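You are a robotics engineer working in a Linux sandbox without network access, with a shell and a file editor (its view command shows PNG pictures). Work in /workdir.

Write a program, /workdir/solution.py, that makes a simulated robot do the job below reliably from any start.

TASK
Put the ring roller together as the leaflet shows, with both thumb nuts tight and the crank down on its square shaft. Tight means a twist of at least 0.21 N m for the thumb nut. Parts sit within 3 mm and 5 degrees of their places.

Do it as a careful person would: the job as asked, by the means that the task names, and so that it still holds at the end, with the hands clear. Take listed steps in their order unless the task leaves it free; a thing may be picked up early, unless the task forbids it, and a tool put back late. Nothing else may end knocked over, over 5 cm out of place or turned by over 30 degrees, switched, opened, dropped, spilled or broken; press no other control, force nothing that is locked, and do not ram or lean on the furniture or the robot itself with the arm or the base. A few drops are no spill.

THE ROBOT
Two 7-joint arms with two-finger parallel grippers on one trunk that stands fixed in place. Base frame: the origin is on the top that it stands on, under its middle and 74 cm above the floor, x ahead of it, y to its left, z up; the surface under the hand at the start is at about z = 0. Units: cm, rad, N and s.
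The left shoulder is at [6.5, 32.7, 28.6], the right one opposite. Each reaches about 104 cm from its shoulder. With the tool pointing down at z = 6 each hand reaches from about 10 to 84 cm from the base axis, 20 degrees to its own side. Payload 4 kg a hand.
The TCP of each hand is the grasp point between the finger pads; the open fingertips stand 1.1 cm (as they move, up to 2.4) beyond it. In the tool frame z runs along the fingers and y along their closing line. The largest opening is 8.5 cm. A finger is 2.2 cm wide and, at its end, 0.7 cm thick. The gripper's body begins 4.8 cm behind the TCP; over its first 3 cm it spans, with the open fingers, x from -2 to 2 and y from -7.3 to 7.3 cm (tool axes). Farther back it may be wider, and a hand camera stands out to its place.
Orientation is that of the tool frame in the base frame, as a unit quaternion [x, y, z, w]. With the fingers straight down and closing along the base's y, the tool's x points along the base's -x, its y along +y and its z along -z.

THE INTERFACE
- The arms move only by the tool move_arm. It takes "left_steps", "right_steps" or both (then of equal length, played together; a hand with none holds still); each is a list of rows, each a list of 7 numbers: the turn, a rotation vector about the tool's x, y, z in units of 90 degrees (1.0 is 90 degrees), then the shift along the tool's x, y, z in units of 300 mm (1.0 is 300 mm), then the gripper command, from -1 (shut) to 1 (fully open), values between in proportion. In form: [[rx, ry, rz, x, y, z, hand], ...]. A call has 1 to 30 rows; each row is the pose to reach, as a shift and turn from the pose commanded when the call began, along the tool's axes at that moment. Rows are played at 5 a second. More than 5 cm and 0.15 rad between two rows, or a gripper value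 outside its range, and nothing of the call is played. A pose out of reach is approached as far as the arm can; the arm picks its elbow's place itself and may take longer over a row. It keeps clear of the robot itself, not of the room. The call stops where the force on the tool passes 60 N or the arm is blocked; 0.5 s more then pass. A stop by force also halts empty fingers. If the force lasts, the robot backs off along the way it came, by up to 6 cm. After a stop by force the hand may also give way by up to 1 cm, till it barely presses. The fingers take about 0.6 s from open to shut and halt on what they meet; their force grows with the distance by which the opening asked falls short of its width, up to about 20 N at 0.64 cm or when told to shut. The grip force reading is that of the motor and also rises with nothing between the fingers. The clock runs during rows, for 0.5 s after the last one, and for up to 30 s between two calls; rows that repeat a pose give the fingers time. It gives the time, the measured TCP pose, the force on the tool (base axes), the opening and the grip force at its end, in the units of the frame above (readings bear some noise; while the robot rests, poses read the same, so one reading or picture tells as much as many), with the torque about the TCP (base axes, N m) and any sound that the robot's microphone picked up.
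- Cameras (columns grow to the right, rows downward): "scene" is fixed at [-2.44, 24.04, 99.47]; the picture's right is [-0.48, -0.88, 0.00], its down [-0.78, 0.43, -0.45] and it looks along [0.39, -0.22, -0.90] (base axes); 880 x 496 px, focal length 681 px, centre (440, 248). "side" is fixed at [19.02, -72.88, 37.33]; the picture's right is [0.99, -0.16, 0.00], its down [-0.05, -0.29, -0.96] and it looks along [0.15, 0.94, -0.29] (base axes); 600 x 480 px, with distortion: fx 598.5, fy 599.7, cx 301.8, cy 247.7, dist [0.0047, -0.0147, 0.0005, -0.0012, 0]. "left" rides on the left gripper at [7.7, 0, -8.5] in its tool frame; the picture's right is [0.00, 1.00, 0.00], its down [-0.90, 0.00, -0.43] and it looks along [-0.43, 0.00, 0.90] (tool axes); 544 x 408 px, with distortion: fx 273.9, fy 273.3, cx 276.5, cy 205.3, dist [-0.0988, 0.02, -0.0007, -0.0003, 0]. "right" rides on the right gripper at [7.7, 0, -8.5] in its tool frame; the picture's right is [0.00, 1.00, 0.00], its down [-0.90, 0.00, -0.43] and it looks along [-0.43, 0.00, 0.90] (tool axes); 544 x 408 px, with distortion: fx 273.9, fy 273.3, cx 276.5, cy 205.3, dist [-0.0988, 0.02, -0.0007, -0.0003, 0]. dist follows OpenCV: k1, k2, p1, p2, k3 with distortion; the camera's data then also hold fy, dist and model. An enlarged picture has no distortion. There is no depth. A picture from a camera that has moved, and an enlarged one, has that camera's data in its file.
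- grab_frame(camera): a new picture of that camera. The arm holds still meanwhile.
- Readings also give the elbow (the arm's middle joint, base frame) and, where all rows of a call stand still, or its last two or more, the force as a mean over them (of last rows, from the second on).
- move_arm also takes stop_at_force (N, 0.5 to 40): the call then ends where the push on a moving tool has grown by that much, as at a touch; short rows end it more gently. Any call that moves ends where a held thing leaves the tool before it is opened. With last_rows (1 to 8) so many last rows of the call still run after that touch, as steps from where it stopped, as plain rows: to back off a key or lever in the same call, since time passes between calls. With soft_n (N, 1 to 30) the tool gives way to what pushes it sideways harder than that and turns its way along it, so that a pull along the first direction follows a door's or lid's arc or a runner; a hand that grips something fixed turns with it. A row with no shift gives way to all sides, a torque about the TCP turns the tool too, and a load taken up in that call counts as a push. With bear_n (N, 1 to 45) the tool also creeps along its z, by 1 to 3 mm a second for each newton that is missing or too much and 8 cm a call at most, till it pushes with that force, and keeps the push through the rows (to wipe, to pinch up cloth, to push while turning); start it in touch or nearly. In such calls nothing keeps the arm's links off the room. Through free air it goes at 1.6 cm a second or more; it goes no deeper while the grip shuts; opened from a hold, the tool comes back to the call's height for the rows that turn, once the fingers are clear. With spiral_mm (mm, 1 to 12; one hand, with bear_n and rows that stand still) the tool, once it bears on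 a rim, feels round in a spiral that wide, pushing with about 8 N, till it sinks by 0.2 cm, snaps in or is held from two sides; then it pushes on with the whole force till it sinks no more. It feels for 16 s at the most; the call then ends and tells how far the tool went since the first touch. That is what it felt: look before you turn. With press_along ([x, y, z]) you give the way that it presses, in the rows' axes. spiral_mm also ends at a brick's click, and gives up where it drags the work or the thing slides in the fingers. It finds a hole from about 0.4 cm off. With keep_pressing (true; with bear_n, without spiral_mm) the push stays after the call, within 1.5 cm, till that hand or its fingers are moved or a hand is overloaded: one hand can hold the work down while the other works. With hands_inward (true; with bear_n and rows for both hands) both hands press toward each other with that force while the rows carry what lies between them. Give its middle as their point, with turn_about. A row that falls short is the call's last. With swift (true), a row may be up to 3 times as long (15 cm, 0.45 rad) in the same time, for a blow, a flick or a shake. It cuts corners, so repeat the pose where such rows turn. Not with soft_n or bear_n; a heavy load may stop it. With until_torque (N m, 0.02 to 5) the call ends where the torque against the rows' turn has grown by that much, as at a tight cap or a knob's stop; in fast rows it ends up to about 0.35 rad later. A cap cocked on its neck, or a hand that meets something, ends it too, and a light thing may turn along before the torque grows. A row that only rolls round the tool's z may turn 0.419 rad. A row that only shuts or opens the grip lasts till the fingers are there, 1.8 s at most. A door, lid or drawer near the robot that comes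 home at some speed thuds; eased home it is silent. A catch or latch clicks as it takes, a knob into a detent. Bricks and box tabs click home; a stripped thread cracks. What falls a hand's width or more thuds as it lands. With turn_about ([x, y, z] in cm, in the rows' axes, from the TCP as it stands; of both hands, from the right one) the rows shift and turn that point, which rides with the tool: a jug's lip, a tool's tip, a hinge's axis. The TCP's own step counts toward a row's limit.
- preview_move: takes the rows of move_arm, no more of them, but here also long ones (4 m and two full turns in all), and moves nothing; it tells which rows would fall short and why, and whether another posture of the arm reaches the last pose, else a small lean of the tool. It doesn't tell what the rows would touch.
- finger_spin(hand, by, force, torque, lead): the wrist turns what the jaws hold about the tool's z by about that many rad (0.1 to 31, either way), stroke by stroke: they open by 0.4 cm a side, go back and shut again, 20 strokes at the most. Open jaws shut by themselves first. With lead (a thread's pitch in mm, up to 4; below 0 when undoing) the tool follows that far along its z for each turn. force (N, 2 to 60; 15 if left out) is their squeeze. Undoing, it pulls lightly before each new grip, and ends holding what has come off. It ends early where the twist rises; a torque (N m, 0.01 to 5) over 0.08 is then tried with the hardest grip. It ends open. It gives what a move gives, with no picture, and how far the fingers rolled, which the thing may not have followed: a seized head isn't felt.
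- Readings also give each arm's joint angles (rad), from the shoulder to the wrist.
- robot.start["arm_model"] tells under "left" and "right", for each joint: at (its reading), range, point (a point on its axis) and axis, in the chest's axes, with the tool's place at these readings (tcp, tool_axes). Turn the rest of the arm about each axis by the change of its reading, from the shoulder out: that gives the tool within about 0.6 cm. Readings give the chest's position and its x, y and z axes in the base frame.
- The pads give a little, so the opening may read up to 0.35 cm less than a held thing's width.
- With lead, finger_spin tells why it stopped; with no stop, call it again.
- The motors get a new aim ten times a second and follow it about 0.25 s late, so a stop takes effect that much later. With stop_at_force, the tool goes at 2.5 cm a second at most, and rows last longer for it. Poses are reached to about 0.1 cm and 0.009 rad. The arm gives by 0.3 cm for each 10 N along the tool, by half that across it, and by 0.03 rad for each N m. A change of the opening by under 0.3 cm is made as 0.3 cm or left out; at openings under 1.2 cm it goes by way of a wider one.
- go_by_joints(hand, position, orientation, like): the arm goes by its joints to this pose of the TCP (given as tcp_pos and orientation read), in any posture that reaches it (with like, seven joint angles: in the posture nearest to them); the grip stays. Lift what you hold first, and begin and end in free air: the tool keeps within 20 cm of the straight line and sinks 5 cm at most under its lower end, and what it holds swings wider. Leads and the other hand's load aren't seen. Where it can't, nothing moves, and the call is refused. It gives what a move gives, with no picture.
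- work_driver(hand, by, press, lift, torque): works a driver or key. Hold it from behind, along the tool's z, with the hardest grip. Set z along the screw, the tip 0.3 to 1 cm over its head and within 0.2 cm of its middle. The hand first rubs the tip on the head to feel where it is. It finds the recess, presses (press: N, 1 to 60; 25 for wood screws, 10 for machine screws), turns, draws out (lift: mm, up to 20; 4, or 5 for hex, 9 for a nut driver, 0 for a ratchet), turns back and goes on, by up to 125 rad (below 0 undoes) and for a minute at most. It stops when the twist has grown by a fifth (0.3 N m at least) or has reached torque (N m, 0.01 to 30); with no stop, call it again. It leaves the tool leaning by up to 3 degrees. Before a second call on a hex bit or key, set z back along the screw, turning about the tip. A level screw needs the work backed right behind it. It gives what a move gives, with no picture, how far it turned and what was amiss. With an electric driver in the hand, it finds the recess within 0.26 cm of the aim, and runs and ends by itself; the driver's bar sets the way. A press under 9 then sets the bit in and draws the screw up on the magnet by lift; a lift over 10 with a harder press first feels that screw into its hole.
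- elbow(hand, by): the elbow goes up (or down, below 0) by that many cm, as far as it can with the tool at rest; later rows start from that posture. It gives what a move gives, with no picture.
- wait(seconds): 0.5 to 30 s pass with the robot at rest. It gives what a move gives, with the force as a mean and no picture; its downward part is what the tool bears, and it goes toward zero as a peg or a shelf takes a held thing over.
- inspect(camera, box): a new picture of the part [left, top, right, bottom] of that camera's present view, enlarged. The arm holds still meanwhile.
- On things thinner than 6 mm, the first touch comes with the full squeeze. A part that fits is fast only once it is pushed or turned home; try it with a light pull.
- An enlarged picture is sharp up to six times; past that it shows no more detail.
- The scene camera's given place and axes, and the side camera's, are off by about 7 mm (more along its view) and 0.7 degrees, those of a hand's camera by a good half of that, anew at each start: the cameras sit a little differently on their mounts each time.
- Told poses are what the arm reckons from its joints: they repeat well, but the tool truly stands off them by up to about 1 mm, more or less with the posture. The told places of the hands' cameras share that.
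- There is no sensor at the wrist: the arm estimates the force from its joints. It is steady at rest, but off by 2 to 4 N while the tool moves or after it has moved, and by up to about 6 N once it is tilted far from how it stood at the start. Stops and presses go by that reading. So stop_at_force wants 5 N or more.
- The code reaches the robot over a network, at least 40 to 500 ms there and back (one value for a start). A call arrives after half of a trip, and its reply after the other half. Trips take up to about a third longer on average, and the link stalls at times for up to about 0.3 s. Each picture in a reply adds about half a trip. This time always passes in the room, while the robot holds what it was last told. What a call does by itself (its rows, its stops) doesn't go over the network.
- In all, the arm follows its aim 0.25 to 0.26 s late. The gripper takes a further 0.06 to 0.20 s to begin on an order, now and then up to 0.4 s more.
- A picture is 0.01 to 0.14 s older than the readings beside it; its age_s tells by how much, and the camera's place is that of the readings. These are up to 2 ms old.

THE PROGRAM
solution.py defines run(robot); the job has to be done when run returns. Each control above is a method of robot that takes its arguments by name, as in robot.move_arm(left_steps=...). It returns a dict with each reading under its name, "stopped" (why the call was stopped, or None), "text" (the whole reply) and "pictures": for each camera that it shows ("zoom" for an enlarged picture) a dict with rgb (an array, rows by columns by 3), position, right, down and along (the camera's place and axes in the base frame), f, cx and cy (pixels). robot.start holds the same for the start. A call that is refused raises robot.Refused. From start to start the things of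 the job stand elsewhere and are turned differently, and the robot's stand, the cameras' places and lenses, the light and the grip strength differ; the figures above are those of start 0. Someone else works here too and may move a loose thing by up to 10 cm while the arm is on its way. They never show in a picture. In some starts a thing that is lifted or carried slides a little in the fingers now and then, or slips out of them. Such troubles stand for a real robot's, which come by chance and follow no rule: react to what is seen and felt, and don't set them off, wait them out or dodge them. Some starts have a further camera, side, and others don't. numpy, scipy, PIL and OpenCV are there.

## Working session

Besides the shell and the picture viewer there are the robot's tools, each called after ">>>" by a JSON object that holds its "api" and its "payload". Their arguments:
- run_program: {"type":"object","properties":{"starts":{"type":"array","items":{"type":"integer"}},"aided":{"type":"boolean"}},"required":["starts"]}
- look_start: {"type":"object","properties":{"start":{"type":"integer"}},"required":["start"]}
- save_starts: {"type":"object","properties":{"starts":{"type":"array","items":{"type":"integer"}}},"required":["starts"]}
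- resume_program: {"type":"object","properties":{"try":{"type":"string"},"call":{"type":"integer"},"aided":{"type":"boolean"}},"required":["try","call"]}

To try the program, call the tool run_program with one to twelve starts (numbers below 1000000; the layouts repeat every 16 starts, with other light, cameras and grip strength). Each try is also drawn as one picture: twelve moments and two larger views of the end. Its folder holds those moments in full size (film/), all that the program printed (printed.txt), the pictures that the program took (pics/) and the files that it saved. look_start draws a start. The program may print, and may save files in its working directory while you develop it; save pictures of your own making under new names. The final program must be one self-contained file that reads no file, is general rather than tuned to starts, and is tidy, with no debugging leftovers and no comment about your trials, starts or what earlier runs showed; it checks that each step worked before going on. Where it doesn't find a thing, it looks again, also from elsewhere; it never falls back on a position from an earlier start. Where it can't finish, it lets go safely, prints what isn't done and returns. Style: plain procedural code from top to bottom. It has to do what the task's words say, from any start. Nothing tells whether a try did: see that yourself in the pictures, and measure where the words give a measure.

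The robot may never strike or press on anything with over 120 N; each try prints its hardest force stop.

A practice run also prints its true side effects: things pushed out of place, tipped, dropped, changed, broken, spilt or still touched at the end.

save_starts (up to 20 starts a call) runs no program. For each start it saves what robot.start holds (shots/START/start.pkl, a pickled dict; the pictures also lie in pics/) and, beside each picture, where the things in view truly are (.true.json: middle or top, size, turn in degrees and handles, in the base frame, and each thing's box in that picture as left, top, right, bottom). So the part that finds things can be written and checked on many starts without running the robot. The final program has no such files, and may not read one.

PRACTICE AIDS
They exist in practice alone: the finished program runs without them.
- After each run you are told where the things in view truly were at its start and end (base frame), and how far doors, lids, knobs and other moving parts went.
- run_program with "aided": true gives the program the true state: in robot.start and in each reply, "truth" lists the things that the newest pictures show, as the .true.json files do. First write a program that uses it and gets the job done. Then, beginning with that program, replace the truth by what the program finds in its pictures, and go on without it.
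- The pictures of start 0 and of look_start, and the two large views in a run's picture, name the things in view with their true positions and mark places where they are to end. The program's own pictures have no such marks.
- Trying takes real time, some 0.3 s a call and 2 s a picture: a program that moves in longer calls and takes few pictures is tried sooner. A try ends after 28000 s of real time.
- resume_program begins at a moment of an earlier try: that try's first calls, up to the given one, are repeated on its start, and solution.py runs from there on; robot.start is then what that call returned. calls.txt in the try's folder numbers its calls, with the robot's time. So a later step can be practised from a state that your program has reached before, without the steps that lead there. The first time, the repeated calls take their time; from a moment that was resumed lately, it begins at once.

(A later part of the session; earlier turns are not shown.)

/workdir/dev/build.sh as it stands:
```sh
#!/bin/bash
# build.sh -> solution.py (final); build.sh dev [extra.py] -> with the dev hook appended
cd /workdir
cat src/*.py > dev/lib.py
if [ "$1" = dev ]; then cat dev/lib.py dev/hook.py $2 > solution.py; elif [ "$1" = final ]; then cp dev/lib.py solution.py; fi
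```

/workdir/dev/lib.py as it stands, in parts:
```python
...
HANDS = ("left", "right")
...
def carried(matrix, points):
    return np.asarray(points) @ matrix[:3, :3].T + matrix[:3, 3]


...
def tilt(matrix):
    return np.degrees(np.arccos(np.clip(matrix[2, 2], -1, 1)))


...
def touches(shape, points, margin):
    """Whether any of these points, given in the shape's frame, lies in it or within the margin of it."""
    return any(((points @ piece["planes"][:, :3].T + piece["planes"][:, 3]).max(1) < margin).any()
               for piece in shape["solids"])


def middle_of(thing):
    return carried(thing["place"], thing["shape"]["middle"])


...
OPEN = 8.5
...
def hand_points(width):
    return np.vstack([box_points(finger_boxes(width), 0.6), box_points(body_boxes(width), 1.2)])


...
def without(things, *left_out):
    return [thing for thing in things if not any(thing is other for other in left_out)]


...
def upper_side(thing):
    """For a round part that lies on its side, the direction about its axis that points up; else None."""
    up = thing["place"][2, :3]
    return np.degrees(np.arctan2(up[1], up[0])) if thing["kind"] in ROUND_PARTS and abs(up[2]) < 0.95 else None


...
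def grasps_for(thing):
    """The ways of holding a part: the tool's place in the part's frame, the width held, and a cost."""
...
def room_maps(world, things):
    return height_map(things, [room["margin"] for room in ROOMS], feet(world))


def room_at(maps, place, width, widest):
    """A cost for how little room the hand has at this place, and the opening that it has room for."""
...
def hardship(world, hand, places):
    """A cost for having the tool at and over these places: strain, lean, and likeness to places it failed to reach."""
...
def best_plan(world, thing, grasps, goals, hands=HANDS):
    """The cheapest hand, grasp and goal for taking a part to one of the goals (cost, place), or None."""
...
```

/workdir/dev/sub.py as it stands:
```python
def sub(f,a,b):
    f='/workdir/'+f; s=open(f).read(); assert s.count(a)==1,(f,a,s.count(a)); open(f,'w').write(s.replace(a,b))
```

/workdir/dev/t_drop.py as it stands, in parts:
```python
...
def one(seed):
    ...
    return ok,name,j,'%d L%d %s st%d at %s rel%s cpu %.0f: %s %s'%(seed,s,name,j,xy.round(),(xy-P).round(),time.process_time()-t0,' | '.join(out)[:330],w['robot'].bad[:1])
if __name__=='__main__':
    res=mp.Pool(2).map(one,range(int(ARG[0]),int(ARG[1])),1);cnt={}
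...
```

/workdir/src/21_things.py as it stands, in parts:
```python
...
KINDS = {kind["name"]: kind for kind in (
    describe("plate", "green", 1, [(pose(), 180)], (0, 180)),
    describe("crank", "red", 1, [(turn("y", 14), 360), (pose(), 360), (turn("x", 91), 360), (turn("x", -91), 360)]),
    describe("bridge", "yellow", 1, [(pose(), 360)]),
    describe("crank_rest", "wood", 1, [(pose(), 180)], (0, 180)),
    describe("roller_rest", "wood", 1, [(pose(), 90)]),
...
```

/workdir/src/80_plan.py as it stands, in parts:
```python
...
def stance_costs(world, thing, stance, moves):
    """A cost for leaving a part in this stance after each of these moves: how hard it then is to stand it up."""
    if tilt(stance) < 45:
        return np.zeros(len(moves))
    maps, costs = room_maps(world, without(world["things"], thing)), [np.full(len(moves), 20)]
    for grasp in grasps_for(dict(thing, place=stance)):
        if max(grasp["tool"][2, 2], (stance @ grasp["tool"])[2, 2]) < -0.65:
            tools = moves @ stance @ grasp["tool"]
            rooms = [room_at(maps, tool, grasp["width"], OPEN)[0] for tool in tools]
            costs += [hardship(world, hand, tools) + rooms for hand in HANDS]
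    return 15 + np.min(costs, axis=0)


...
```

```bash
cd /workdir; cat dev/sub.py; sed -i 's/\[2, 2\]) < -0.65:/[2, 2]) < -0.55:/' src/80_plan.py; dev/build.sh lib; cd dev; time python t_drop.py 200 320 2>&1 | cut -c1-330
```

```text
def sub(f,a,b):
    f='/workdir/'+f; s=open(f).read(); assert s.count(a)==1,(f,a,s.count(a)); open(f,'w').write(s.replace(a,b))
OK  206 L8 nut st2 at [17. 10.] rel[-15.   4.] cpu 4: nut[17 10]/r c25.2 t45/45 o2.0 ASIDE[23 22] t90 | nut[24 22]/r c10.1 t45/45 o1.4 ASIDE[24 22] t0 | nut/r c0.9 t0/0 o2.0 ['LIMIT[ 1.95  0.24  2.68 -0.32  0.87  0.14]']
BAD 234 L7 nut st1 at [45. -7.] rel[14. -3.] cpu 16: nut[45 -7]/l c31.4 t0/0 o1.4 ASIDE[ 32 -19] t90 | nut[ 32 -20]/l c29.6 t0/0 o2.0 ASIDE[ 32 -19] t90 | nut[ 32 -20]/l c29.6 t0/0 o2.0 ASIDE[ 32 -19] t90 | nut[ 32 -20]/l c29.6 t0/0 o2.0 ASIDE[ 32 -19] t90 | nut[ 32 -20]/l c29.6 t0/0 o2.0 ASIDE[ 32 -19] t90 | nut[ 32 -20]/l c29.
OK  257 L12 nut st1 at [9. 8.] rel[-18.   7.] cpu 2: nut[9 8]/r c8.6 t45/45 o2.0 ASIDE[24 18] t0 | nut/r c0.2 t0/0 o2.0 ['LIMIT[2.03 0.11 2.61 0.55 0.83 0.57]']
OK  283 L2 nut st2 at [33.  5.] rel[2. 9.] cpu 4: nut[33  5]/l c25.3 t45/45 o2.0 ASIDE[25 14] t90 | nut[24 14]/r c7.6 t45/45 o2.0 ASIDE[24 14] t0 | nut/r c0.2 t0/0 o2.0 ['LIMIT[ 1.41  0.25  2.54 -0.54  0.9   0.08]']
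OK  300 L0 nut st2 at [19. 12.] rel[-12.   6.] cpu 4: nut[19 12]/r c24.1 t45/45 o2.0 ASIDE[23 22] t90 | nut[24 22]/r c9.4 t45/45 o2.0 ASIDE[24 22] t0 | nut/r c0.9 t0/0 o2.0 ['LIMIT[ 1.54  0.15  2.69 -0.2   0.87  0.12]']
BAD 302 L12 nut st2 at [26. 21.] rel[-1. 20.] cpu 18: nut[26 21]/r c23.7 t45/45 o2.0 ASIDE[25 22] t90 | nut[26 22]/r c29.3 t0/0 o2.0 ASIDE[25 22] t90 | nut[26 22]/r c29.3 t0/0 o2.0 ASIDE[25 22] t90 | nut[26 22]/r c29.3 t0/0 o2.0 ASIDE[25 22] t90 | nut[26 22]/r c29.3 t0/0 o2.0 ASIDE[25 22] t90 | nut[26 22]/r c29.3 t0/0 o2.0 ASIDE
OK  310 L2 drive st1 at [ 18. -23.] rel[-14. -19.] cpu 3: drive[ 18 -23]/l c13.7 t30/60 o2.0 ASIDE[ 16 -14] t0 | drive/l c0.6 t0/0 o2.0 yaw0 ['LIMIT[-1.38  0.65  1.87  0.01  0.15  3.06]']
OK  312 L0 drive st1 at [19.  7.] rel[-12.   1.] cpu 0: drive[19  7]/r c9.6 t45/45 o1.4 yaw150 ['LIMIT[ 1.59  0.27  2.62 -0.52  0.87  0.04]']
{('bush', 1): '26/26', ('crank', 1): '5/5', ('crank', 2): '2/2', ('crank', 3): '7/7', ('drive', 1): '13/13', ('nut', 1): '21/22', ('nut', 2): '23/24', ('roller', 1): '21/21'}
real	2m21.602s
user	4m36.952s
sys	0m0.341s
```

```bash
cd /workdir/dev; cat > t_dbg.py <<'EOF'
import sys;sys.argv[1:]=[]
src=open('/workdir/dev/t_drop.py').read();exec(src[:src.index("if __name__")])
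fg=lib.free_goals;cnt=[0]
def free(w,t):
    g=fg(w,t);cnt[0]+=1
    if cnt[0]==4:
        print('thing',middle_of(t),tilt(t['place']),upper_side(t))
        up=[x for x in g if tilt(x[1])<10];print(len(g),len(up),sorted(round(c,1) for c,_ in up)[:5],sorted(round(c,1) for c,p in g if tilt(p)>10)[:5])
        gs=grasps_for(t);maps=room_maps(w,without(w['things'],t))
        for gr in gs:
            T=t['place']@gr['tool']
            if T[2,2]<-.3 and gr['tool'][2,2]<-.3:
                r=room_at(maps,T,gr['width'],OPEN)
                p=best_plan(w,t,[gr],up)
                print(np.round([T[2,2],gr['tool'][2,2],gr['width'],gr['cost']],2),r,r[1] and touches(t['shape'], carried(gr['tool'], hand_points(r[1])), 0.3),[hardship(w,h,T[None]).round(1) for h in HANDS],p and p['cost'])
        raise SystemExit
    return g
lib.free_goals=free
import os
one(int(os.environ['S']))
EOF
S=302 python t_dbg.py; S=234 python t_dbg.py
```

```text
thing [25.51 21.11  0.75] 180.0 None
816 384 [np.float64(0.0), np.float64(0.0), np.float64(0.0), np.float64(0.0), np.float64(0.0)] [np.float64(17.1), np.float64(17.1), np.float64(17.1), np.float64(17.1), np.float64(17.1)]
thing [45.21 -6.59  1.5 ] 90.0 -180.0
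144 48 [np.float64(0.5), np.float64(0.5), np.float64(0.5), np.float64(0.5), np.float64(0.5)] [np.float64(18.0), np.float64(18.2), np.float64(18.3), np.float64(18.3), np.float64(18.3)]
[-0.5  -0.87  3.    0.  ] (inf, None) None [array([4.8]), array([inf])] None
[-0.71 -0.71  3.    0.  ] (inf, None) None [array([2.4]), array([inf])] None
[-0.87 -0.5   3.    0.  ] (2.0, 3.9) False [array([1.6]), array([inf])] None
[-0.87 -0.5   3.    0.  ] (2.0, 3.9) False [array([2.]), array([5.5])] None
[-0.71 -0.71  3.    0.  ] (inf, None) None [array([3.1]), array([inf])] None
[-0.5  -0.87  3.    0.  ] (inf, None) None [array([5.8]), array([inf])] None
[-0.5  -0.87  3.    1.  ] (inf, None) None [array([4.8]), array([inf])] 9.08733938583463
[-0.71 -0.71  3.    1.  ] (inf, None) None [array([2.4]), array([inf])] 8.49786577682205
[-0.87 -0.5   3.    1.  ] (inf, None) None [array([1.6]), array([inf])] None
[-0.87 -0.5   3.    1.  ] (inf, None) None [array([2.]), array([5.6])] None
[-0.71 -0.71  3.    1.  ] (inf, None) None [array([3.1]), array([inf])] 8.74911479330312
[-0.5  -0.87  3.    1.  ] (inf, None) None [array([5.7]), array([inf])] 10.401961659020163
```

```bash
cd /workdir/dev; sed -i "s/if cnt\[0\]==4:/if cnt[0]>=5 and not w['held']:/" t_dbg.py; S=302 python t_dbg.py; S=234 python t_dbg.py
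```

```text
thing [26.  22.   1.5] 90.0 -135.0
144 48 [np.float64(0.0), np.float64(0.0), np.float64(0.0), np.float64(0.0), np.float64(0.0)] [np.float64(17.0), np.float64(17.1), np.float64(17.2), np.float64(17.4), np.float64(17.5)]
[-0.5  -0.87  3.    0.  ] (inf, None) None [array([4.5]), array([inf])] None
[-0.71 -0.71  3.    0.  ] (0.0, 5.0) False [array([2.1]), array([inf])] None
[-0.87 -0.5   3.    0.  ] (0.0, 5.0) False [array([1.4]), array([1.5])] None
[-0.87 -0.5   3.    0.  ] (0.0, 5.0) False [array([inf]), array([2.2])] None
[-0.71 -0.71  3.    0.  ] (0.0, 5.0) False [array([inf]), array([inf])] None
[-0.5  -0.87  3.    0.  ] (inf, None) None [array([inf]), array([inf])] None
[-0.5  -0.87  3.    1.  ] (inf, None) None [array([4.5]), array([inf])] None
[-0.71 -0.71  3.    1.  ] (0.0, 5.0) False [array([2.1]), array([inf])] None
[-0.87 -0.5   3.    1.  ] (0.0, 5.0) False [array([1.4]), array([1.6])] None
[-0.87 -0.5   3.    1.  ] (0.0, 5.0) False [array([inf]), array([2.2])] None
[-0.71 -0.71  3.    1.  ] (0.0, 5.0) False [array([inf]), array([inf])] None
[-0.5  -0.87  3.    1.  ] (inf, None) None [array([inf]), array([inf])] None
thing [ 32.  -20.    1.5] 90.0 -180.0
144 48 [np.float64(0.0), np.float64(0.0), np.float64(0.0), np.float64(0.0), np.float64(0.0)] [np.float64(17.2), np.float64(17.8), np.float64(17.9), np.float64(18.0), np.float64(18.1)]
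[-0.5  -0.87  3.    0.  ] (inf, None) None [array([inf]), array([4.8])] None
[-0.71 -0.71  3.    0.  ] (0.0, 5.0) False [array([inf]), array([2.6])] None
[-0.87 -0.5   3.    0.  ] (0.0, 5.0) False [array([inf]), array([2.4])] None
[-0.87 -0.5   3.    0.  ] (0.0, 5.0) False [array([inf]), array([inf])] None
[-0.71 -0.71  3.    0.  ] (0.0, 5.0) False [array([inf]), array([inf])] None
[-0.5  -0.87  3.    0.  ] (inf, None) None [array([inf]), array([inf])] None
[-0.5  -0.87  3.    1.  ] (inf, None) None [array([inf]), array([4.8])] None
[-0.71 -0.71  3.    1.  ] (0.0, 5.0) False [array([inf]), array([2.5])] None
[-0.87 -0.5   3.    1.  ] (0.0, 5.0) False [array([inf]), array([2.4])] None
[-0.87 -0.5   3.    1.  ] (0.0, 5.0) False [array([inf]), array([inf])] None
[-0.71 -0.71  3.    1.  ] (0.0, 5.0) False [array([inf]), array([inf])] None
[-0.5  -0.87  3.    1.  ] (inf, None) None [array([inf]), array([inf])] None
```

```bash
cd /workdir/dev; python - <<'EOF'
s=open('t_dbg.py').read()
s=s.replace("p and p['cost'])","p and p['cost'])\n                if r[1] and gr['cost']==1 and abs(T[2,2]+.71)<.02:\n                    E=np.array([g[1] for g in up])@gr['tool'];print(np.array([hardship(w,h,E) for h in HANDS]).round(1),[room_at(maps,e,3,.9)[0] for e in E],[np.round(g[1][:2,3]) for g in up[::12]],carried(E[0],hand_points(3.5))[:,2].min(),carried(E[0],hand_points(3.9))[:,2].min())")
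open('t_dbg.py','w').write(s)
EOF
S=302 python t_dbg.py | tail -32
```

```text
thing [26.  22.   1.5] 90.0 -135.0
144 48 [np.float64(0.0), np.float64(0.0), np.float64(0.0), np.float64(0.0), np.float64(0.0)] [np.float64(17.0), np.float64(17.1), np.float64(17.2), np.float64(17.4), np.float64(17.5)]
[-0.5  -0.87  3.    0.  ] (inf, None) None [array([4.5]), array([inf])] None
[-0.71 -0.71  3.    0.  ] (0.0, 5.0) False [array([2.1]), array([inf])] None
[-0.87 -0.5   3.    0.  ] (0.0, 5.0) False [array([1.4]), array([1.5])] None
[-0.87 -0.5   3.    0.  ] (0.0, 5.0) False [array([inf]), array([2.2])] None
[-0.71 -0.71  3.    0.  ] (0.0, 5.0) False [array([inf]), array([inf])] None
[-0.5  -0.87  3.    0.  ] (inf, None) None [array([inf]), array([inf])] None
[-0.5  -0.87  3.    1.  ] (inf, None) None [array([4.5]), array([inf])] None
[-0.71 -0.71  3.    1.  ] (0.0, 5.0) False [array([2.1]), array([inf])] None
[[inf inf inf inf inf inf inf inf inf inf inf inf inf inf inf inf inf inf inf inf inf inf inf inf inf inf inf inf inf inf inf inf inf inf inf inf inf 4.  4.3 inf inf inf inf inf 4.1 4.1 inf inf]
 [inf inf inf inf inf 3.  3.2 5.7 5.5 5.4 3.8 3.  inf inf inf inf inf 2.8 3.2 5.6 5.2 5.6 3.2 2.8 3.4 inf inf inf inf 3.5 3.8 5.8 inf inf 5.7 3.8 inf inf inf inf 3.8 3.3 4.1 6.  inf 5.6 3.6 3.2]] [0.0, 0.0, 0.0, 0.0, 0.0, inf, 0.0, inf, 0.0, 0.0, 0.0, 0.0, inf, inf, 0.0, 0.0, 0.0, inf, 0.0, 0.0, 0.0, 0.0, 0.0, inf, 2.0, 0.0, 0.0, 2.0, inf, inf, 0.0, inf, inf, 2.0, inf, inf, inf, inf, inf, 0.0, inf, 0.0, inf, inf, inf, inf, inf, inf] [array([26., 22.]), array([36., 20.]), array([16., 16.]), array([38., 10.])] 0.17772972502704176 0.20952234916265677
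[-0.87 -0.5   3.    1.  ] (0.0, 5.0) False [array([1.4]), array([1.6])] None
[-0.87 -0.5   3.    1.  ] (0.0, 5.0) False [array([inf]), array([2.2])] None
[-0.71 -0.71  3.    1.  ] (0.0, 5.0) False [array([inf]), array([inf])] None
[[2.1 2.2 2.4 inf inf inf inf inf 2.5 2.2 2.1 2.  2.1 2.2 2.3 2.7 inf inf inf inf 2.4 2.3 2.2 2.1 2.2 2.7 inf inf inf inf inf 3.1 2.2 2.1 2.  2.1 2.4 2.3 2.4 2.8 inf inf inf 2.5 2.3 2.2 2.8 3.3]
 [inf inf inf inf inf 2.5 2.5 7.2 inf inf 2.6 2.4 inf inf inf inf inf 2.3 2.5 7.3 inf 7.4 2.5 2.3 2.3 inf inf inf inf 2.4 2.7 inf inf inf inf 2.5 inf inf inf inf 3.  2.4 2.6 inf inf inf 2.5 2.3]] [0.0, 0.0, 0.0, 0.0, 0.0, inf, 0.0, inf, inf, inf, inf, 0.0, inf, inf, 0.0, 0.0, 0.0, inf, 0.0, inf, inf, 0.7, inf, inf, 2.0, 0.0, 0.0, 2.0, inf, inf, 0.0, inf, inf, 2.0, inf, inf, inf, inf, inf, 0.0, inf, 0.0, inf, inf, inf, inf, inf, inf] [array([26., 22.]), array([36., 20.]), array([16., 16.]), array([38., 10.])] 0.17772972502704132 0.20952234916265677
[-0.5  -0.87  3.    1.  ] (inf, None) None [array([inf]), array([inf])] None
```

```bash
cd /workdir; python - <<'EOF'
import sys;sys.path.insert(0,'dev')
from sub import sub
sub('src/80_plan.py','''            tools = moves @ stance @ grasp["tool"]
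            rooms = [room_at(maps, tool, grasp["width"], OPEN)[0] for tool in tools]
            costs += [hardship(world, hand, tools) + rooms for hand in HANDS]
''','''            tools = np.vstack([moves @ stance, moves @ KINDS[thing["kind"]]["stances"][0][0]]) @ grasp["tool"]
            rooms = [room_at(maps, tool, grasp["width"], OPEN)[0] for tool in tools]
            for hand in HANDS:
                taking, standing = np.split(hardship(world, hand, tools) + rooms, 2)
                costs.append(taking + standing.min() / 2)
''')
EOF
dev/build.sh lib; cd dev; time python t_drop.py 200 400 2>&1 | cut -c1-330
```

```text
OK  206 L8 nut st2 at [17. 10.] rel[-15.   4.] cpu 5: nut[17 10]/r c27.1 t45/45 o2.0 ASIDE[23 22] t90 | nut[24 22]/r c10.1 t45/45 o1.4 ASIDE[24 22] t0 | nut/r c0.9 t0/0 o2.0 ['LIMIT[ 1.95  0.24  2.68 -0.32  0.87  0.14]']
OK  217 L11 nut st2 at [42. 24.] rel[11. -2.] cpu 4: nut[42 24]/l c30.2 t45/45 o0.9 ASIDE[25  8] t90 | nut[24  8]/r c8.6 t45/45 o2.0 ASIDE[24  8] t0 | nut/r c0.2 t0/0 o2.0 ['LIMIT[ 1.32  0.24  2.52 -0.32  0.94  2.31]']
OK  257 L12 nut st1 at [9. 8.] rel[-18.   7.] cpu 2: nut[9 8]/r c8.6 t45/45 o2.0 ASIDE[24 18] t0 | nut/r c0.2 t0/0 o2.0 ['LIMIT[2.03 0.11 2.61 0.55 0.83 0.57]']
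OK  283 L2 nut st2 at [33.  5.] rel[2. 9.] cpu 4: nut[33  5]/l c27.0 t45/45 o2.0 ASIDE[25 14] t90 | nut[24 14]/r c7.6 t45/45 o2.0 ASIDE[24 14] t0 | nut/r c0.2 t0/0 o2.0 ['LIMIT[ 1.41  0.25  2.54 -0.54  0.9   0.08]']
OK  293 L1 nut st2 at [43.  7.] rel[12. 11.] cpu 4: nut[43  7]/l c27.0 t45/45 o2.0 ASIDE[23 14] t90 | nut[22 14]/r c7.7 t45/45 o2.0 ASIDE[22 14] t0 | nut/r c0.2 t0/0 o2.0 ['LIMIT[ 1.42  0.28  2.61 -0.8   0.83 -0.02]']
OK  300 L0 nut st2 at [19. 12.] rel[-12.   6.] cpu 5: nut[19 12]/r c26.0 t45/45 o2.0 ASIDE[23 22] t90 | nut[24 22]/r c9.4 t45/45 o2.0 ASIDE[24 22] t0 | nut/r c0.9 t0/0 o2.0 ['LIMIT[ 1.54  0.15  2.69 -0.2   0.87  0.12]']
OK  310 L2 drive st1 at [ 18. -23.] rel[-14. -19.] cpu 3: drive[ 18 -23]/l c13.7 t30/60 o2.0 ASIDE[ 16 -14] t0 | drive/l c0.6 t0/0 o2.0 yaw0 ['LIMIT[-1.38  0.65  1.87  0.01  0.15  3.06]']
OK  312 L0 drive st1 at [19.  7.] rel[-12.   1.] cpu 0: drive[19  7]/r c9.6 t45/45 o1.4 yaw150 ['LIMIT[ 1.59  0.27  2.62 -0.52  0.87  0.04]']
OK  338 L8 nut st2 at [21.  3.] rel[-11.  -3.] cpu 4: nut[21  3]/r c29.7 t45/45 o1.4 ASIDE[20 -7] t90 | nut[20 -8]/r c10.9 t45/45 o2.0 ASIDE[20  4] t0 | nut/r c1.1 t0/0 o2.0 ['LIMIT[ 1.45  0.21  2.64 -0.32  0.9   2.45]']
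BAD 351 L9 nut st1 at [22. 21.] rel[-9.  5.] cpu 0:  []
OK  354 L11 nut st1 at [20. 47.] rel[-11.  21.] cpu 2: nut[20 47]/l c12.9 t45/45 o2.0 ASIDE[30  0] t0 | nut/r c0.9 t0/0 o2.0 ['LIMIT[ 1.77  1.52  3.14 -0.49 -0.86  0.01]']
OK  361 L11 roller st1 at [16. 50.] rel[-15.  24.] cpu 2: roller[16 50]/l c36.6 t30/30 o2.0 ASIDE[19 16] t90 | roller[18 16]/r c6.7 t45/45 o2.0 ['LIMIT[ 1.62  0.13  2.71 -0.23  0.86  0.15]']
OK  369 L12 nut st2 at [10. 10.] rel[-16.   9.] cpu 4: nut[10 10]/r c26.3 t45/45 o2.0 ASIDE[25 18] t90 | nut[24 18]/r c7.4 t45/45 o2.0 ASIDE[24 18] t0 | nut/r c0.2 t0/0 o2.0 ['LIMIT[2.25 0.22 2.54 0.38 0.9  0.44]']
BAD 390 L10 nut st1 at [30. -3.] rel[ 4. -4.] cpu 0:  []
{('bush', 1): '59/59', ('crank', 1): '7/7', ('crank', 2): '4/4', ('crank', 3): '11/11', ('drive', 1): '14/14', ('nut', 1): '31/33', ('nut', 2): '38/38', ('roller', 1): '34/34'}
real	4m19.895s
user	8m33.668s
sys	0m0.399s
```

```bash
cd /workdir/dev; (python t_logic.py 0 1 2 3 4 5 6 7 > /tmp/a.txt &  python t_logic.py 8 9 10 11 12 13 14 15 > /tmp/b.txt; wait); cat /tmp/a.txt /tmp/b.txt | cut -c1-420; awk 'length>120{print FILENAME": "FNR}' ../src/*.py; cd ..; dev/build.sh dev; cat dev/cfg.json
```

```text
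0 cpu 9 rows 698 bush/l c3.7 t15/15 o2.0 | bush/l c3.1 t0/0 o2.0 | roller/r c0.2 t0/0 o2.0 | roller/r c0.3 t0/0 o2.0 | drive[18 -2]/l c32.4 t0/0 o2.0 ASIDE[ 24 -16] t90 | drive[ 28 -14]/l c8.7 t45/45 o2.0 yaw-150 | bridge/l c1.4 t0/0 o2.0 | nut/l c2.9 t0/0 o2.0 | nut/r c0.8 t0/0 o2.0 | crank[ 42 -18]/r c9.0 t30/30 o2.0 w2.3 yaw-60 | crank/r c0.7 t0/0 o2.0 w1.8 yaw-90 | turn True []
1 cpu 4 rows 521 bush/r c2.9 t15/15 o2.0 | bush/r c1.6 t0/0 o2.0 | roller/r c0.1 t0/0 o2.0 | roller/r c0.9 t0/0 o2.0 | drive/l c0.5 t0/0 o2.0 yaw0 | bridge/l c0.3 t0/0 o2.0 | nut/l c0.3 t0/0 o2.0 | nut/l c1.3 t0/0 o2.0 | crank/l c4.3 t20/15 o2.0 w1.8 yaw-90 | turn True []
2 cpu 5 rows 532 bush/r c4.2 t15/15 o2.0 | bush/r c3.2 t0/0 o2.0 | roller/r c2.1 t15/15 o2.0 | roller/l c0.7 t0/0 o2.0 | drive/l c2.0 t0/0 o2.0 yaw0 | bridge/l c0.2 t0/0 o2.0 | nut/l c0.2 t0/0 o2.0 | nut/l c1.0 t0/0 o2.0 | crank/r c2.2 t6/15 o2.0 w1.8 yaw-90 | turn True []
3 cpu 7 rows 724 bush/r c3.9 t15/15 o2.0 | bush/l c2.2 t0/0 o2.0 | roller/l c0.7 t0/0 o2.0 | roller/r c0.9 t0/0 o2.0 | drive/r c0.9 t0/0 o2.0 yaw-90 | bridge/l c1.0 t0/0 o2.0 | nut/l c1.6 t0/0 o2.0 | nut/r c1.1 t0/0 o2.0 | crank/l c2.7 t3/15 o2.0 w1.8 yaw-90 | turn True []
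4 cpu 7 rows 531 bush/r c2.7 t0/0 o2.0 | bush/r c3.0 t0/0 o2.0 | roller/r c0.1 t0/0 o2.0 | roller/r c1.0 t0/0 o2.0 | drive/l c0.5 t0/0 o2.0 yaw180 | bridge/l c0.5 t0/0 o2.0 | nut/l c1.4 t0/0 o2.0 | nut/l c2.1 t0/0 o2.0 | crank/l c2.6 t3/15 o2.0 w1.8 yaw-90 | turn True []
5 cpu 8 rows 630 bush/r c2.2 t0/0 o2.0 | bush/r c2.1 t0/0 o2.0 | roller[11 45]/r c6.8 t30/30 o0.9 | roller/r c1.8 t0/0 o2.0 | drive/r c0.8 t0/0 o2.0 yaw180 | bridge/r c2.6 t0/0 o2.0 | nut[28 51]/l c5.4 t0/0 o2.0 | nut[27 42]/l c4.7 t15/15 o2.0 ASIDE[20  4] t0 | nut/r c1.2 t0/0 o2.0 | crank[35 23]/l c9.1 t29/30 o2.0 w2.3 yaw-90 | turn True []
6 cpu 13 rows 764 bush/r c0.8 t0/0 o2.0 | bush/r c0.8 t0/0 o2.0 | roller/r c2.4 t15/15 o2.0 | roller/r c0.3 t0/0 o2.0 | drive/l c0.7 t0/0 o2.0 yaw-90 | bridge/l c0.6 t0/0 o2.0 | nut[33 36]/l c4.5 t0/0 o2.0 | nut/r c3.1 t15/15 o2.0 ASIDE[38 28] t0 | nut/r c1.0 t0/0 o2.0 | crank[ 42 -11]/l c22.9 t1/1 o0.9 w0.8 ASIDE[ 16 -21] t91 | crank[ 20 -16]/l c11.6 t46/47 o2.0 w2.3 ASIDE[ 17 -11] t14 | crank/l c2.7 t14/0 o2.0 w1.8
7 cpu 5 rows 732 bush/l c2.2 t0/0 o2.0 | bush/l c3.9 t15/15 o2.0 | roller/l c0.9 t0/0 o2.0 | roller/l c1.3 t0/0 o2.0 | drive[ 28 -42]/r c9.2 t45/45 o2.0 yaw135 | bridge/l c0.7 t0/0 o2.0 | nut/r c0.8 t0/0 o2.0 | nut/r c0.9 t0/0 o2.0 | crank/l c1.2 t13/0 o2.0 w1.8 yaw-135 | crank/r c1.6 t0/0 o2.0 w1.8 yaw-90 | turn True []
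8 cpu 5 rows 688 bush/r c1.1 t0/0 o2.0 | bush/l c3.8 t15/15 o2.0 | roller/r c0.1 t0/0 o2.0 | roller/l c0.5 t0/0 o2.0 | drive/r c0.6 t0/0 o2.0 yaw0 | bridge/l c0.2 t0/0 o2.0 | nut/l c1.5 t0/0 o2.0 | nut/r c2.7 t0/0 o1.4 | crank[39 -6]/r c8.6 t33/30 o2.0 w2.3 yaw-90 | turn True []
9 cpu 6 rows 604 bush/l c3.8 t15/15 o2.0 | bush/l c3.7 t15/15 o2.0 | roller/r c2.2 t15/15 o2.0 | roller/l c2.4 t15/15 o2.0 | drive/l c1.2 t0/0 o2.0 yaw0 | bridge/r c0.6 t0/0 o2.0 | nut/r c0.8 t0/0 o2.0 | nut[31 43]/l c4.6 t0/0 o2.0 | crank/l c2.2 t1/15 o2.0 w1.8 yaw-90 | turn True []
10 cpu 7 rows 616 bush/r c1.0 t0/0 o2.0 | bush/r c2.9 t0/0 o2.0 | roller/r c0.4 t0/0 o2.0 | roller/r c0.9 t0/0 o2.0 | drive/l c0.5 t0/0 o2.0 yaw180 | bridge/l c0.2 t0/0 o2.0 | nut/l c1.2 t0/0 o2.0 | nut/r c3.0 t15/15 o2.0 ASIDE[14 14] t0 | nut/r c0.9 t0/0 o2.0 | crank/r c2.1 t2/15 o2.0 w1.8 yaw-90 | turn True []
11 cpu 6 rows 740 bush[12 26]/r c4.7 t15/15 o1.4 | bush/r c2.2 t0/0 o2.0 | roller[ 9 48]/r c5.4 t30/30 o1.4 | roller/l c2.3 t15/15 o2.0 | drive/r c0.6 t0/0 o2.0 yaw0 | bridge/r c1.1 t0/0 o2.0 | nut[24 63]/l c4.8 t0/0 o2.0 ASIDE[44 16] t0 | nut/r c2.2 t0/0 o2.0 | nut/r c0.1 t0/0 o2.0 | crank/l c3.9 t6/15 o1.4 w1.8 yaw-90 | turn True []
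12 cpu 9 rows 670 bush/r c0.9 t0/0 o2.0 | bush/r c1.5 t0/0 o2.0 | roller/r c0.2 t0/0 o2.0 | roller/r c1.3 t0/0 o2.0 | drive/r c2.1 t15/15 o2.0 yaw0 | crank[ 17 -20]/l c5.6 t11/14 o2.0 w1.8 ASIDE[29 25] t14 | bridge/l c0.2 t0/0 o2.0 | nut/r c0.1 t0/0 o2.0 | nut/r c3.8 t15/15 o2.0 ASIDE[14 14] t0 | nut/r c0.2 t0/0 o2.0 | crank/r c1.4 t1/15 o2.0 w1.8 yaw-90 | turn True []
13 cpu 13 rows 800 bush/l c2.2 t0/0 o2.0 | bush/l c3.6 t15/15 o2.0 | roller/l c1.4 t0/0 o2.0 | roller/r c1.0 t0/0 o2.0 | drive/l c0.5 t0/0 o2.0 yaw-90 | bridge/l c0.4 t0/0 o2.0 | nut/r c1.9 t0/0 o2.0 | nut/r c1.1 t0/0 o2.0 | crank[ 42 -15]/r c24.1 t4/1 o0.9 w0.8 ASIDE[37 12] t91 | crank[38 18]/l c11.9 t46/47 o2.0 w2.3 ASIDE[33 21] t14 | crank/r c1.4 t14/0 o2.0 w1.8 yaw-90 | turn True []
14 cpu 8 rows 725 bush[ 38 -53]/l c7.8 t45/45 o2.0 | bush/l c0.9 t0/0 o2.0 | roller/l c4.0 t30/30 o2.0 | roller/r c3.4 t15/15 o2.0 | drive/l c2.1 t15/15 o2.0 yaw180 | bridge/l c0.9 t0/0 o2.0 | nut[ 13 -56]/r c4.5 t15/15 o2.0 ASIDE[ 30 -24] t0 | nut/r c3.3 t15/15 o2.0 ASIDE[ 34 -20] t0 | nut/l c0.8 t0/0 o2.0 | nut/l c0.8 t0/0 o2.0 | crank[ 50 -26]/r c7.0 t27/15 o2.0 w1.8 yaw-90 | turn True []
15 cpu 8 rows 756 bush/r c3.3 t0/0 o2.0 | bush/r c2.2 t0/0 o2.0 | roller/l c2.2 t15/15 o2.0 | roller/l c2.2 t0/0 o2.0 | drive[ 31 -30]/r c7.9 t45/45 o2.0 yaw150 | crank/r c2.0 t5/1 o2.0 w1.8 ASIDE[ 8 14] t14 | bridge/l c1.6 t0/0 o2.0 | nut[26 50]/l c6.3 t0/0 o2.0 | nut/l c0.9 t0/0 o2.0 | crank/r c1.5 t1/15 o2.0 w1.8 yaw-120 | crank/r c0.5 t0/0 o2.0 w1.8 yaw-90 | turn True []
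{"quick":1,"drop":0.7}
```

>>> {"api": "run_program", "payload": {"starts": [66,68,67,70,77,64], "aided": true}}

```text
start 66: the program ran to its end; ended at 463 s after 252 calls; force stops 0; side effects: none; picture: runs/018_start66/film.png
truly, at the start (base frame, cm): bronze bush middle [21.7, 37.2, 1.8], turned 38.0 degrees; grooved roller middle [6.2, 9.1, 1.5], turned -87.0 degrees; bronze bush middle [26.5, 31.7, 1.8], turned 1.0 degrees; grooved roller middle [45.2, 27.5, 1.5], turned 103.0 degrees; knurled drive roller middle [19.8, -35.9, 4.5], turned -39.0 degrees; bridge plate middle [29.2, -22.8, 0.5], turned -107.0 degrees; crank middle [39.4, -39.4, 2.9], turned 171.0 degrees; thumb nut middle [42.7, 12.5, 0.8], turned 67.0 degrees; thumb nut middle [35.1, 12.5, 0.8], turned 136.0 degrees; leaflet middle [62.3, -1.9, 13.3], turned -85.0 degrees; crank rest middle [40.5, -27.5, 1.8], turned -90.0 degrees; roller rest middle [27.5, -39.0, 1.1], turned -90.0 degrees
truly, at the end (base frame, cm): bronze bush middle [28.2, -8.5, 3.8], turned -7.0 degrees; grooved roller middle [28.2, 0.4, 3.8], turned -102.0 degrees; bronze bush middle [28.2, 0.5, 3.8], turned 63.0 degrees; grooved roller middle [28.3, -8.5, 3.8], turned 87.0 degrees; knurled drive roller middle [34.6, -4.1, 5.0], turned 0.0 degrees; bridge plate middle [31.6, -4.1, 6.0], turned -91.0 degrees; crank middle [34.5, -9.3, 10.2], turned -90.0 degrees; thumb nut middle [28.2, 0.5, 8.1], turned -47.0 degrees; thumb nut middle [28.2, -8.5, 8.1], turned 50.0 degrees; roller rest middle [27.5, -39.0, 1.1], turned -90.0 degrees
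step 0 bush call 27 clock 58.9
step 1 bush call 74 clock 157.2
step 2 roller call 91 clock 198.6
step 3 roller call 130 clock 264.6
step 4 drive call 146 clock 293.4
step 5 bridge call 157 clock 312.5
step 6 nut call 172 clock 333.4
step 7 nut call 188 clock 354.6
step 8 crank call 204 clock 374.8
The ring roller is put together.
clock 462.8 real 1342

start 68: the program ran to its end; ended at 542 s after 319 calls; force stops 0; side effects: none; picture: runs/018_start68/film.png
truly, at the start (base frame, cm): bronze bush middle [16.7, 1.9, 1.8], turned 41.0 degrees; grooved roller middle [21.5, 10.5, 1.5], turned 95.0 degrees; bronze bush middle [19.2, 31.9, 1.8], turned 41.0 degrees; grooved roller middle [41.6, 8.1, 1.5], turned 109.0 degrees; knurled drive roller middle [29.7, -17.7, 4.5], turned -168.0 degrees; bridge plate middle [9.5, -17.3, 0.5], turned 153.0 degrees; crank middle [45.0, -7.1, 2.9], turned 101.0 degrees; thumb nut middle [39.7, 16.2, 0.8], turned -147.0 degrees; thumb nut middle [40.0, 36.3, 0.8], turned 154.0 degrees; leaflet middle [61.9, 4.1, 13.3], turned -92.0 degrees; crank rest middle [40.5, -27.5, 1.8], turned -90.0 degrees; rolled steel ring middle [63.9, 42.9, 2.4], turned -79.0 degrees; rolled steel ring middle [64.0, 43.0, 0.8], turned -90.0 degrees
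truly, at the end (base frame, cm): bronze bush middle [28.2, -8.5, 3.8], turned 13.0 degrees; grooved roller middle [28.2, 0.6, 3.8], turned 90.0 degrees; bronze bush middle [28.2, 0.6, 3.8], turned 31.0 degrees; grooved roller middle [28.1, -8.4, 3.8], turned 137.0 degrees; knurled drive roller middle [34.6, -4.1, 5.0], turned 180.0 degrees; bridge plate middle [31.6, -4.1, 6.0], turned -91.0 degrees; crank middle [34.5, -9.4, 10.2], turned -90.0 degrees; thumb nut middle [28.2, -8.5, 8.1], turned 165.0 degrees; thumb nut middle [28.2, 0.5, 8.1], turned -26.0 degrees; roller rest middle [27.5, -39.0, 1.1], turned -90.0 degrees
step 0 bush call 29 clock 64.3
step 1 bush call 63 clock 120.5
step 2 roller call 78 clock 139.4
step 3 roller call 93 clock 157.2
step 4 drive call 131 clock 214.4
step 5 bridge call 146 clock 230.7
step 6 nut call 175 clock 269.9
step 7 nut call 191 clock 292.4
step 8 crank call 248 clock 381.6
The ring roller is put together.
clock 541.7 real 1593

start 67: the program ran to its end; ended at 307 s after 172 calls; force stops 0; side effects: none; picture: runs/018_start67/film.png
truly, at the start (base frame, cm): bronze bush middle [13.2, 27.4, 1.8], turned 52.0 degrees; grooved roller middle [40.0, 15.0, 1.5], turned 144.0 degrees; bronze bush middle [48.6, 14.8, 1.8], turned -75.0 degrees; grooved roller middle [14.5, 10.0, 1.5], turned -156.0 degrees; knurled drive roller middle [41.7, -42.3, 4.5], turned -127.0 degrees; bridge plate middle [21.3, -26.5, 0.5], turned 2.0 degrees; crank middle [15.7, -18.8, 2.9], turned 53.0 degrees; thumb nut middle [43.6, 30.9, 0.8], turned -85.0 degrees; thumb nut middle [22.1, 28.1, 0.8], turned -7.0 degrees; leaflet middle [60.4, -16.2, 13.3], turned -97.0 degrees; crank rest middle [40.5, -27.5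, 1.8], turned -90.0 degrees; roller rest middle [27.5, -39.0, 1.1], turned -90.0 degrees
truly, at the end (base frame, cm): bronze bush middle [28.2, 0.5, 3.8], turned 51.0 degrees; grooved roller middle [28.2, -8.5, 3.8], turned 129.0 degrees; bronze bush middle [28.2, -8.5, 3.8], turned -98.0 degrees; grooved roller middle [28.2, 0.4, 3.8], turned 169.0 degrees; knurled drive roller middle [30.2, -17.2, 2.6], turned 4.0 degrees; bridge plate middle [42.3, 18.0, 0.5], turned 60.0 degrees; crank middle [15.5, -18.6, 2.9], turned 53.0 degrees; thumb nut middle [43.6, 30.9, 0.8], turned -85.0 degrees; thumb nut middle [22.1, 28.1, 0.8], turned -7.0 degrees; roller rest middle [27.5, -39.0, 1.1], turned -90.0 degrees
step 0 bush call 27 clock 57.6
step 1 bush call 60 clock 112.3
step 2 roller call 78 clock 137.8
step 3 roller call 111 clock 185.4
step 4 drive call 126 clock 204.6
Not done: fit a drive, fit a bridge, fit a nut, fit a nut, fit a crank, turn the crank as shown
clock 306.0 real 857

start 70: the program ran to its end; ended at 323 s after 191 calls; force stops 0; side effects: none; picture: runs/018_start70/film.png
truly, at the start (base frame, cm): bronze bush middle [43.6, 0.6, 1.8], turned 133.0 degrees; grooved roller middle [5.5, 21.5, 1.5], turned -38.0 degrees; bronze bush middle [17.8, 15.0, 1.8], turned 77.0 degrees; grooved roller middle [26.2, 27.9, 1.5], turned -32.0 degrees; knurled drive roller middle [18.0, -29.3, 4.5], turned -58.0 degrees; bridge plate middle [14.6, -13.6, 0.5], turned 128.0 degrees; crank middle [41.4, -11.3, 1.3], turned 153.0 degrees; thumb nut middle [32.7, 35.7, 0.8], turned -78.0 degrees; thumb nut middle [23.8, 36.4, 0.8], turned -135.0 degrees; crank rest middle [37.1, -21.1, 1.8], turned -100.0 degrees; leaflet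 middle [60.9, 2.4, 13.3], turned -88.0 degrees; roller rest middle [27.5, -29.0, 1.1], turned -90.0 degrees; grease tin middle [67.0, -36.0, 4.3], turned -102.0 degrees
truly, at the end (base frame, cm): bronze bush middle [28.2, 1.5, 3.8], turned 146.0 degrees; grooved roller middle [28.2, 10.5, 3.8], turned -75.0 degrees; bronze bush middle [28.2, 10.5, 3.8], turned 59.0 degrees; grooved roller middle [28.2, 1.6, 3.8], turned -33.0 degrees; knurled drive roller middle [34.6, 6.0, 5.0], turned -90.0 degrees; bridge plate middle [23.4, -1.3, 2.3], turned -133.0 degrees; crank middle [41.4, -11.3, 1.3], turned 153.0 degrees; thumb nut middle [32.7, 35.7, 0.8], turned -78.0 degrees; thumb nut middle [23.8, 36.4, 0.8], turned -135.0 degrees
step 0 bush call 30 clock 59.7
step 1 bush call 64 clock 117.7
step 2 roller call 79 clock 136.9
step 3 roller call 113 clock 188.8
step 4 drive call 140 clock 233.0
step 5 bridge call 157 clock 263.6
Not done: fit a bridge, fit a nut, fit a nut, fit a crank, turn the crank as shown
clock 323.4 real 896

start 77: the program ran to its end; ended at 258 s after 133 calls; force stops 0; side effects: none; picture: runs/018_start77/film.png
truly, at the start (base frame, cm): bronze bush middle [19.6, -21.0, 1.8], turned 16.0 degrees; grooved roller middle [39.6, 41.0, 1.5], turned -113.0 degrees; bronze bush middle [27.3, 15.9, 1.8], turned 84.0 degrees; grooved roller middle [19.0, 20.5, 1.5], turned 23.0 degrees; knurled drive roller middle [24.1, -27.5, 4.5], turned -71.0 degrees; bridge plate middle [15.2, -6.3, 0.5], turned -131.0 degrees; crank middle [41.5, -14.7, 1.3], turned 64.0 degrees; thumb nut middle [33.4, 31.4, 0.8], turned 63.0 degrees; thumb nut middle [35.2, 23.3, 0.8], turned 25.0 degrees; crank rest middle [40.5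, -27.5, 1.8], turned -90.0 degrees; leaflet middle [57.6, -8.3, 13.3], turned -94.0 degrees; grease tin middle [67.0, -46.0, 4.3], turned -102.0 degrees; roller rest middle [27.5, -39.0, 1.1], turned -90.0 degrees
truly, at the end (base frame, cm): bronze bush middle [28.2, -8.5, 3.8], turned 51.0 degrees; grooved roller middle [28.1, 0.4, 3.8], turned 174.0 degrees; bronze bush middle [28.2, 0.5, 3.8], turned 71.0 degrees; grooved roller middle [28.2, -8.6, 3.8], turned -36.0 degrees; knurled drive roller middle [29.4, -33.5, 2.5], turned 67.0 degrees; bridge plate middle [15.2, -6.3, 0.5], turned -131.0 degrees; crank middle [42.0, -14.6, 1.3], turned 70.0 degrees; thumb nut middle [33.4, 31.4, 0.8], turned 63.0 degrees; thumb nut middle [35.2, 23.3, 0.8], turned 25.0 degrees; roller rest middle [27.4, -39.5, 1.1], turned -92.0 degrees
step 0 bush call 28 clock 62.1
step 1 bush call 44 clock 93.5
step 2 roller call 62 clock 127.1
step 3 roller call 97 clock 190.1
step 4 drive call 114 clock 221.7
Not done: fit a drive, fit a bridge, fit a nut, fit a nut, fit a crank, turn the crank as shown
clock 257.7 real 699

start 64: the program ran to its end; ended at 598 s after 288 calls; force stops 0; side effects: none; picture: runs/018_start64/film.png
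truly, at the start (base frame, cm): bronze bush middle [38.4, 34.3, 1.8], turned 13.0 degrees; grooved roller middle [18.1, 6.6, 1.5], turned 41.0 degrees; bronze bush middle [38.5, 22.9, 1.8], turned 132.0 degrees; grooved roller middle [26.6, 23.5, 1.5], turned 37.0 degrees; knurled drive roller middle [17.9, -2.4, 2.5], turned 85.0 degrees; bridge plate middle [14.1, -14.9, 0.5], turned 9.0 degrees; crank middle [41.8, -17.7, 5.1], turned -112.0 degrees; thumb nut middle [35.0, 43.5, 0.8], turned -82.0 degrees; thumb nut middle [18.0, 15.1, 0.8], turned 177.0 degrees; crank rest middle [40.2, -14.0, 1.8], turned -58.0 degrees; leaflet middle [60.5, 13.5, 13.3], turned -82.0 degrees; roller rest middle [27.5, -29.0, 1.1], turned -90.0 degrees; grease tin middle [67.0, -36.0, 4.3], turned -102.0 degrees
truly, at the end (base frame, cm): bronze bush middle [28.2, 1.5, 3.8], turned 14.0 degrees; grooved roller middle [28.2, 10.5, 3.8], turned 36.0 degrees; bronze bush middle [28.2, 10.5, 3.8], turned 101.0 degrees; grooved roller middle [28.1, 1.6, 3.8], turned -13.0 degrees; knurled drive roller middle [34.6, 5.9, 5.0], turned -180.0 degrees; bridge plate middle [31.5, 5.9, 6.0], turned 90.0 degrees; crank middle [34.5, 0.7, 10.2], turned -90.0 degrees; thumb nut middle [28.2, 10.5, 8.1], turned 81.0 degrees; thumb nut middle [28.2, 1.5, 8.1], turned 91.0 degrees
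step 0 bush call 32 clock 79.5
step 1 bush call 66 clock 143.4
step 2 roller call 83 clock 178.8
step 3 roller call 97 clock 212.6
step 4 drive call 112 clock 236.4
step 5 bridge call 141 clock 304.5
step 6 nut call 179 clock 391.2
step 7 nut call 238 clock 510.2
step 8 crank call 254 clock 532.8
The ring roller is put together.
clock 598.3 real 1737
```

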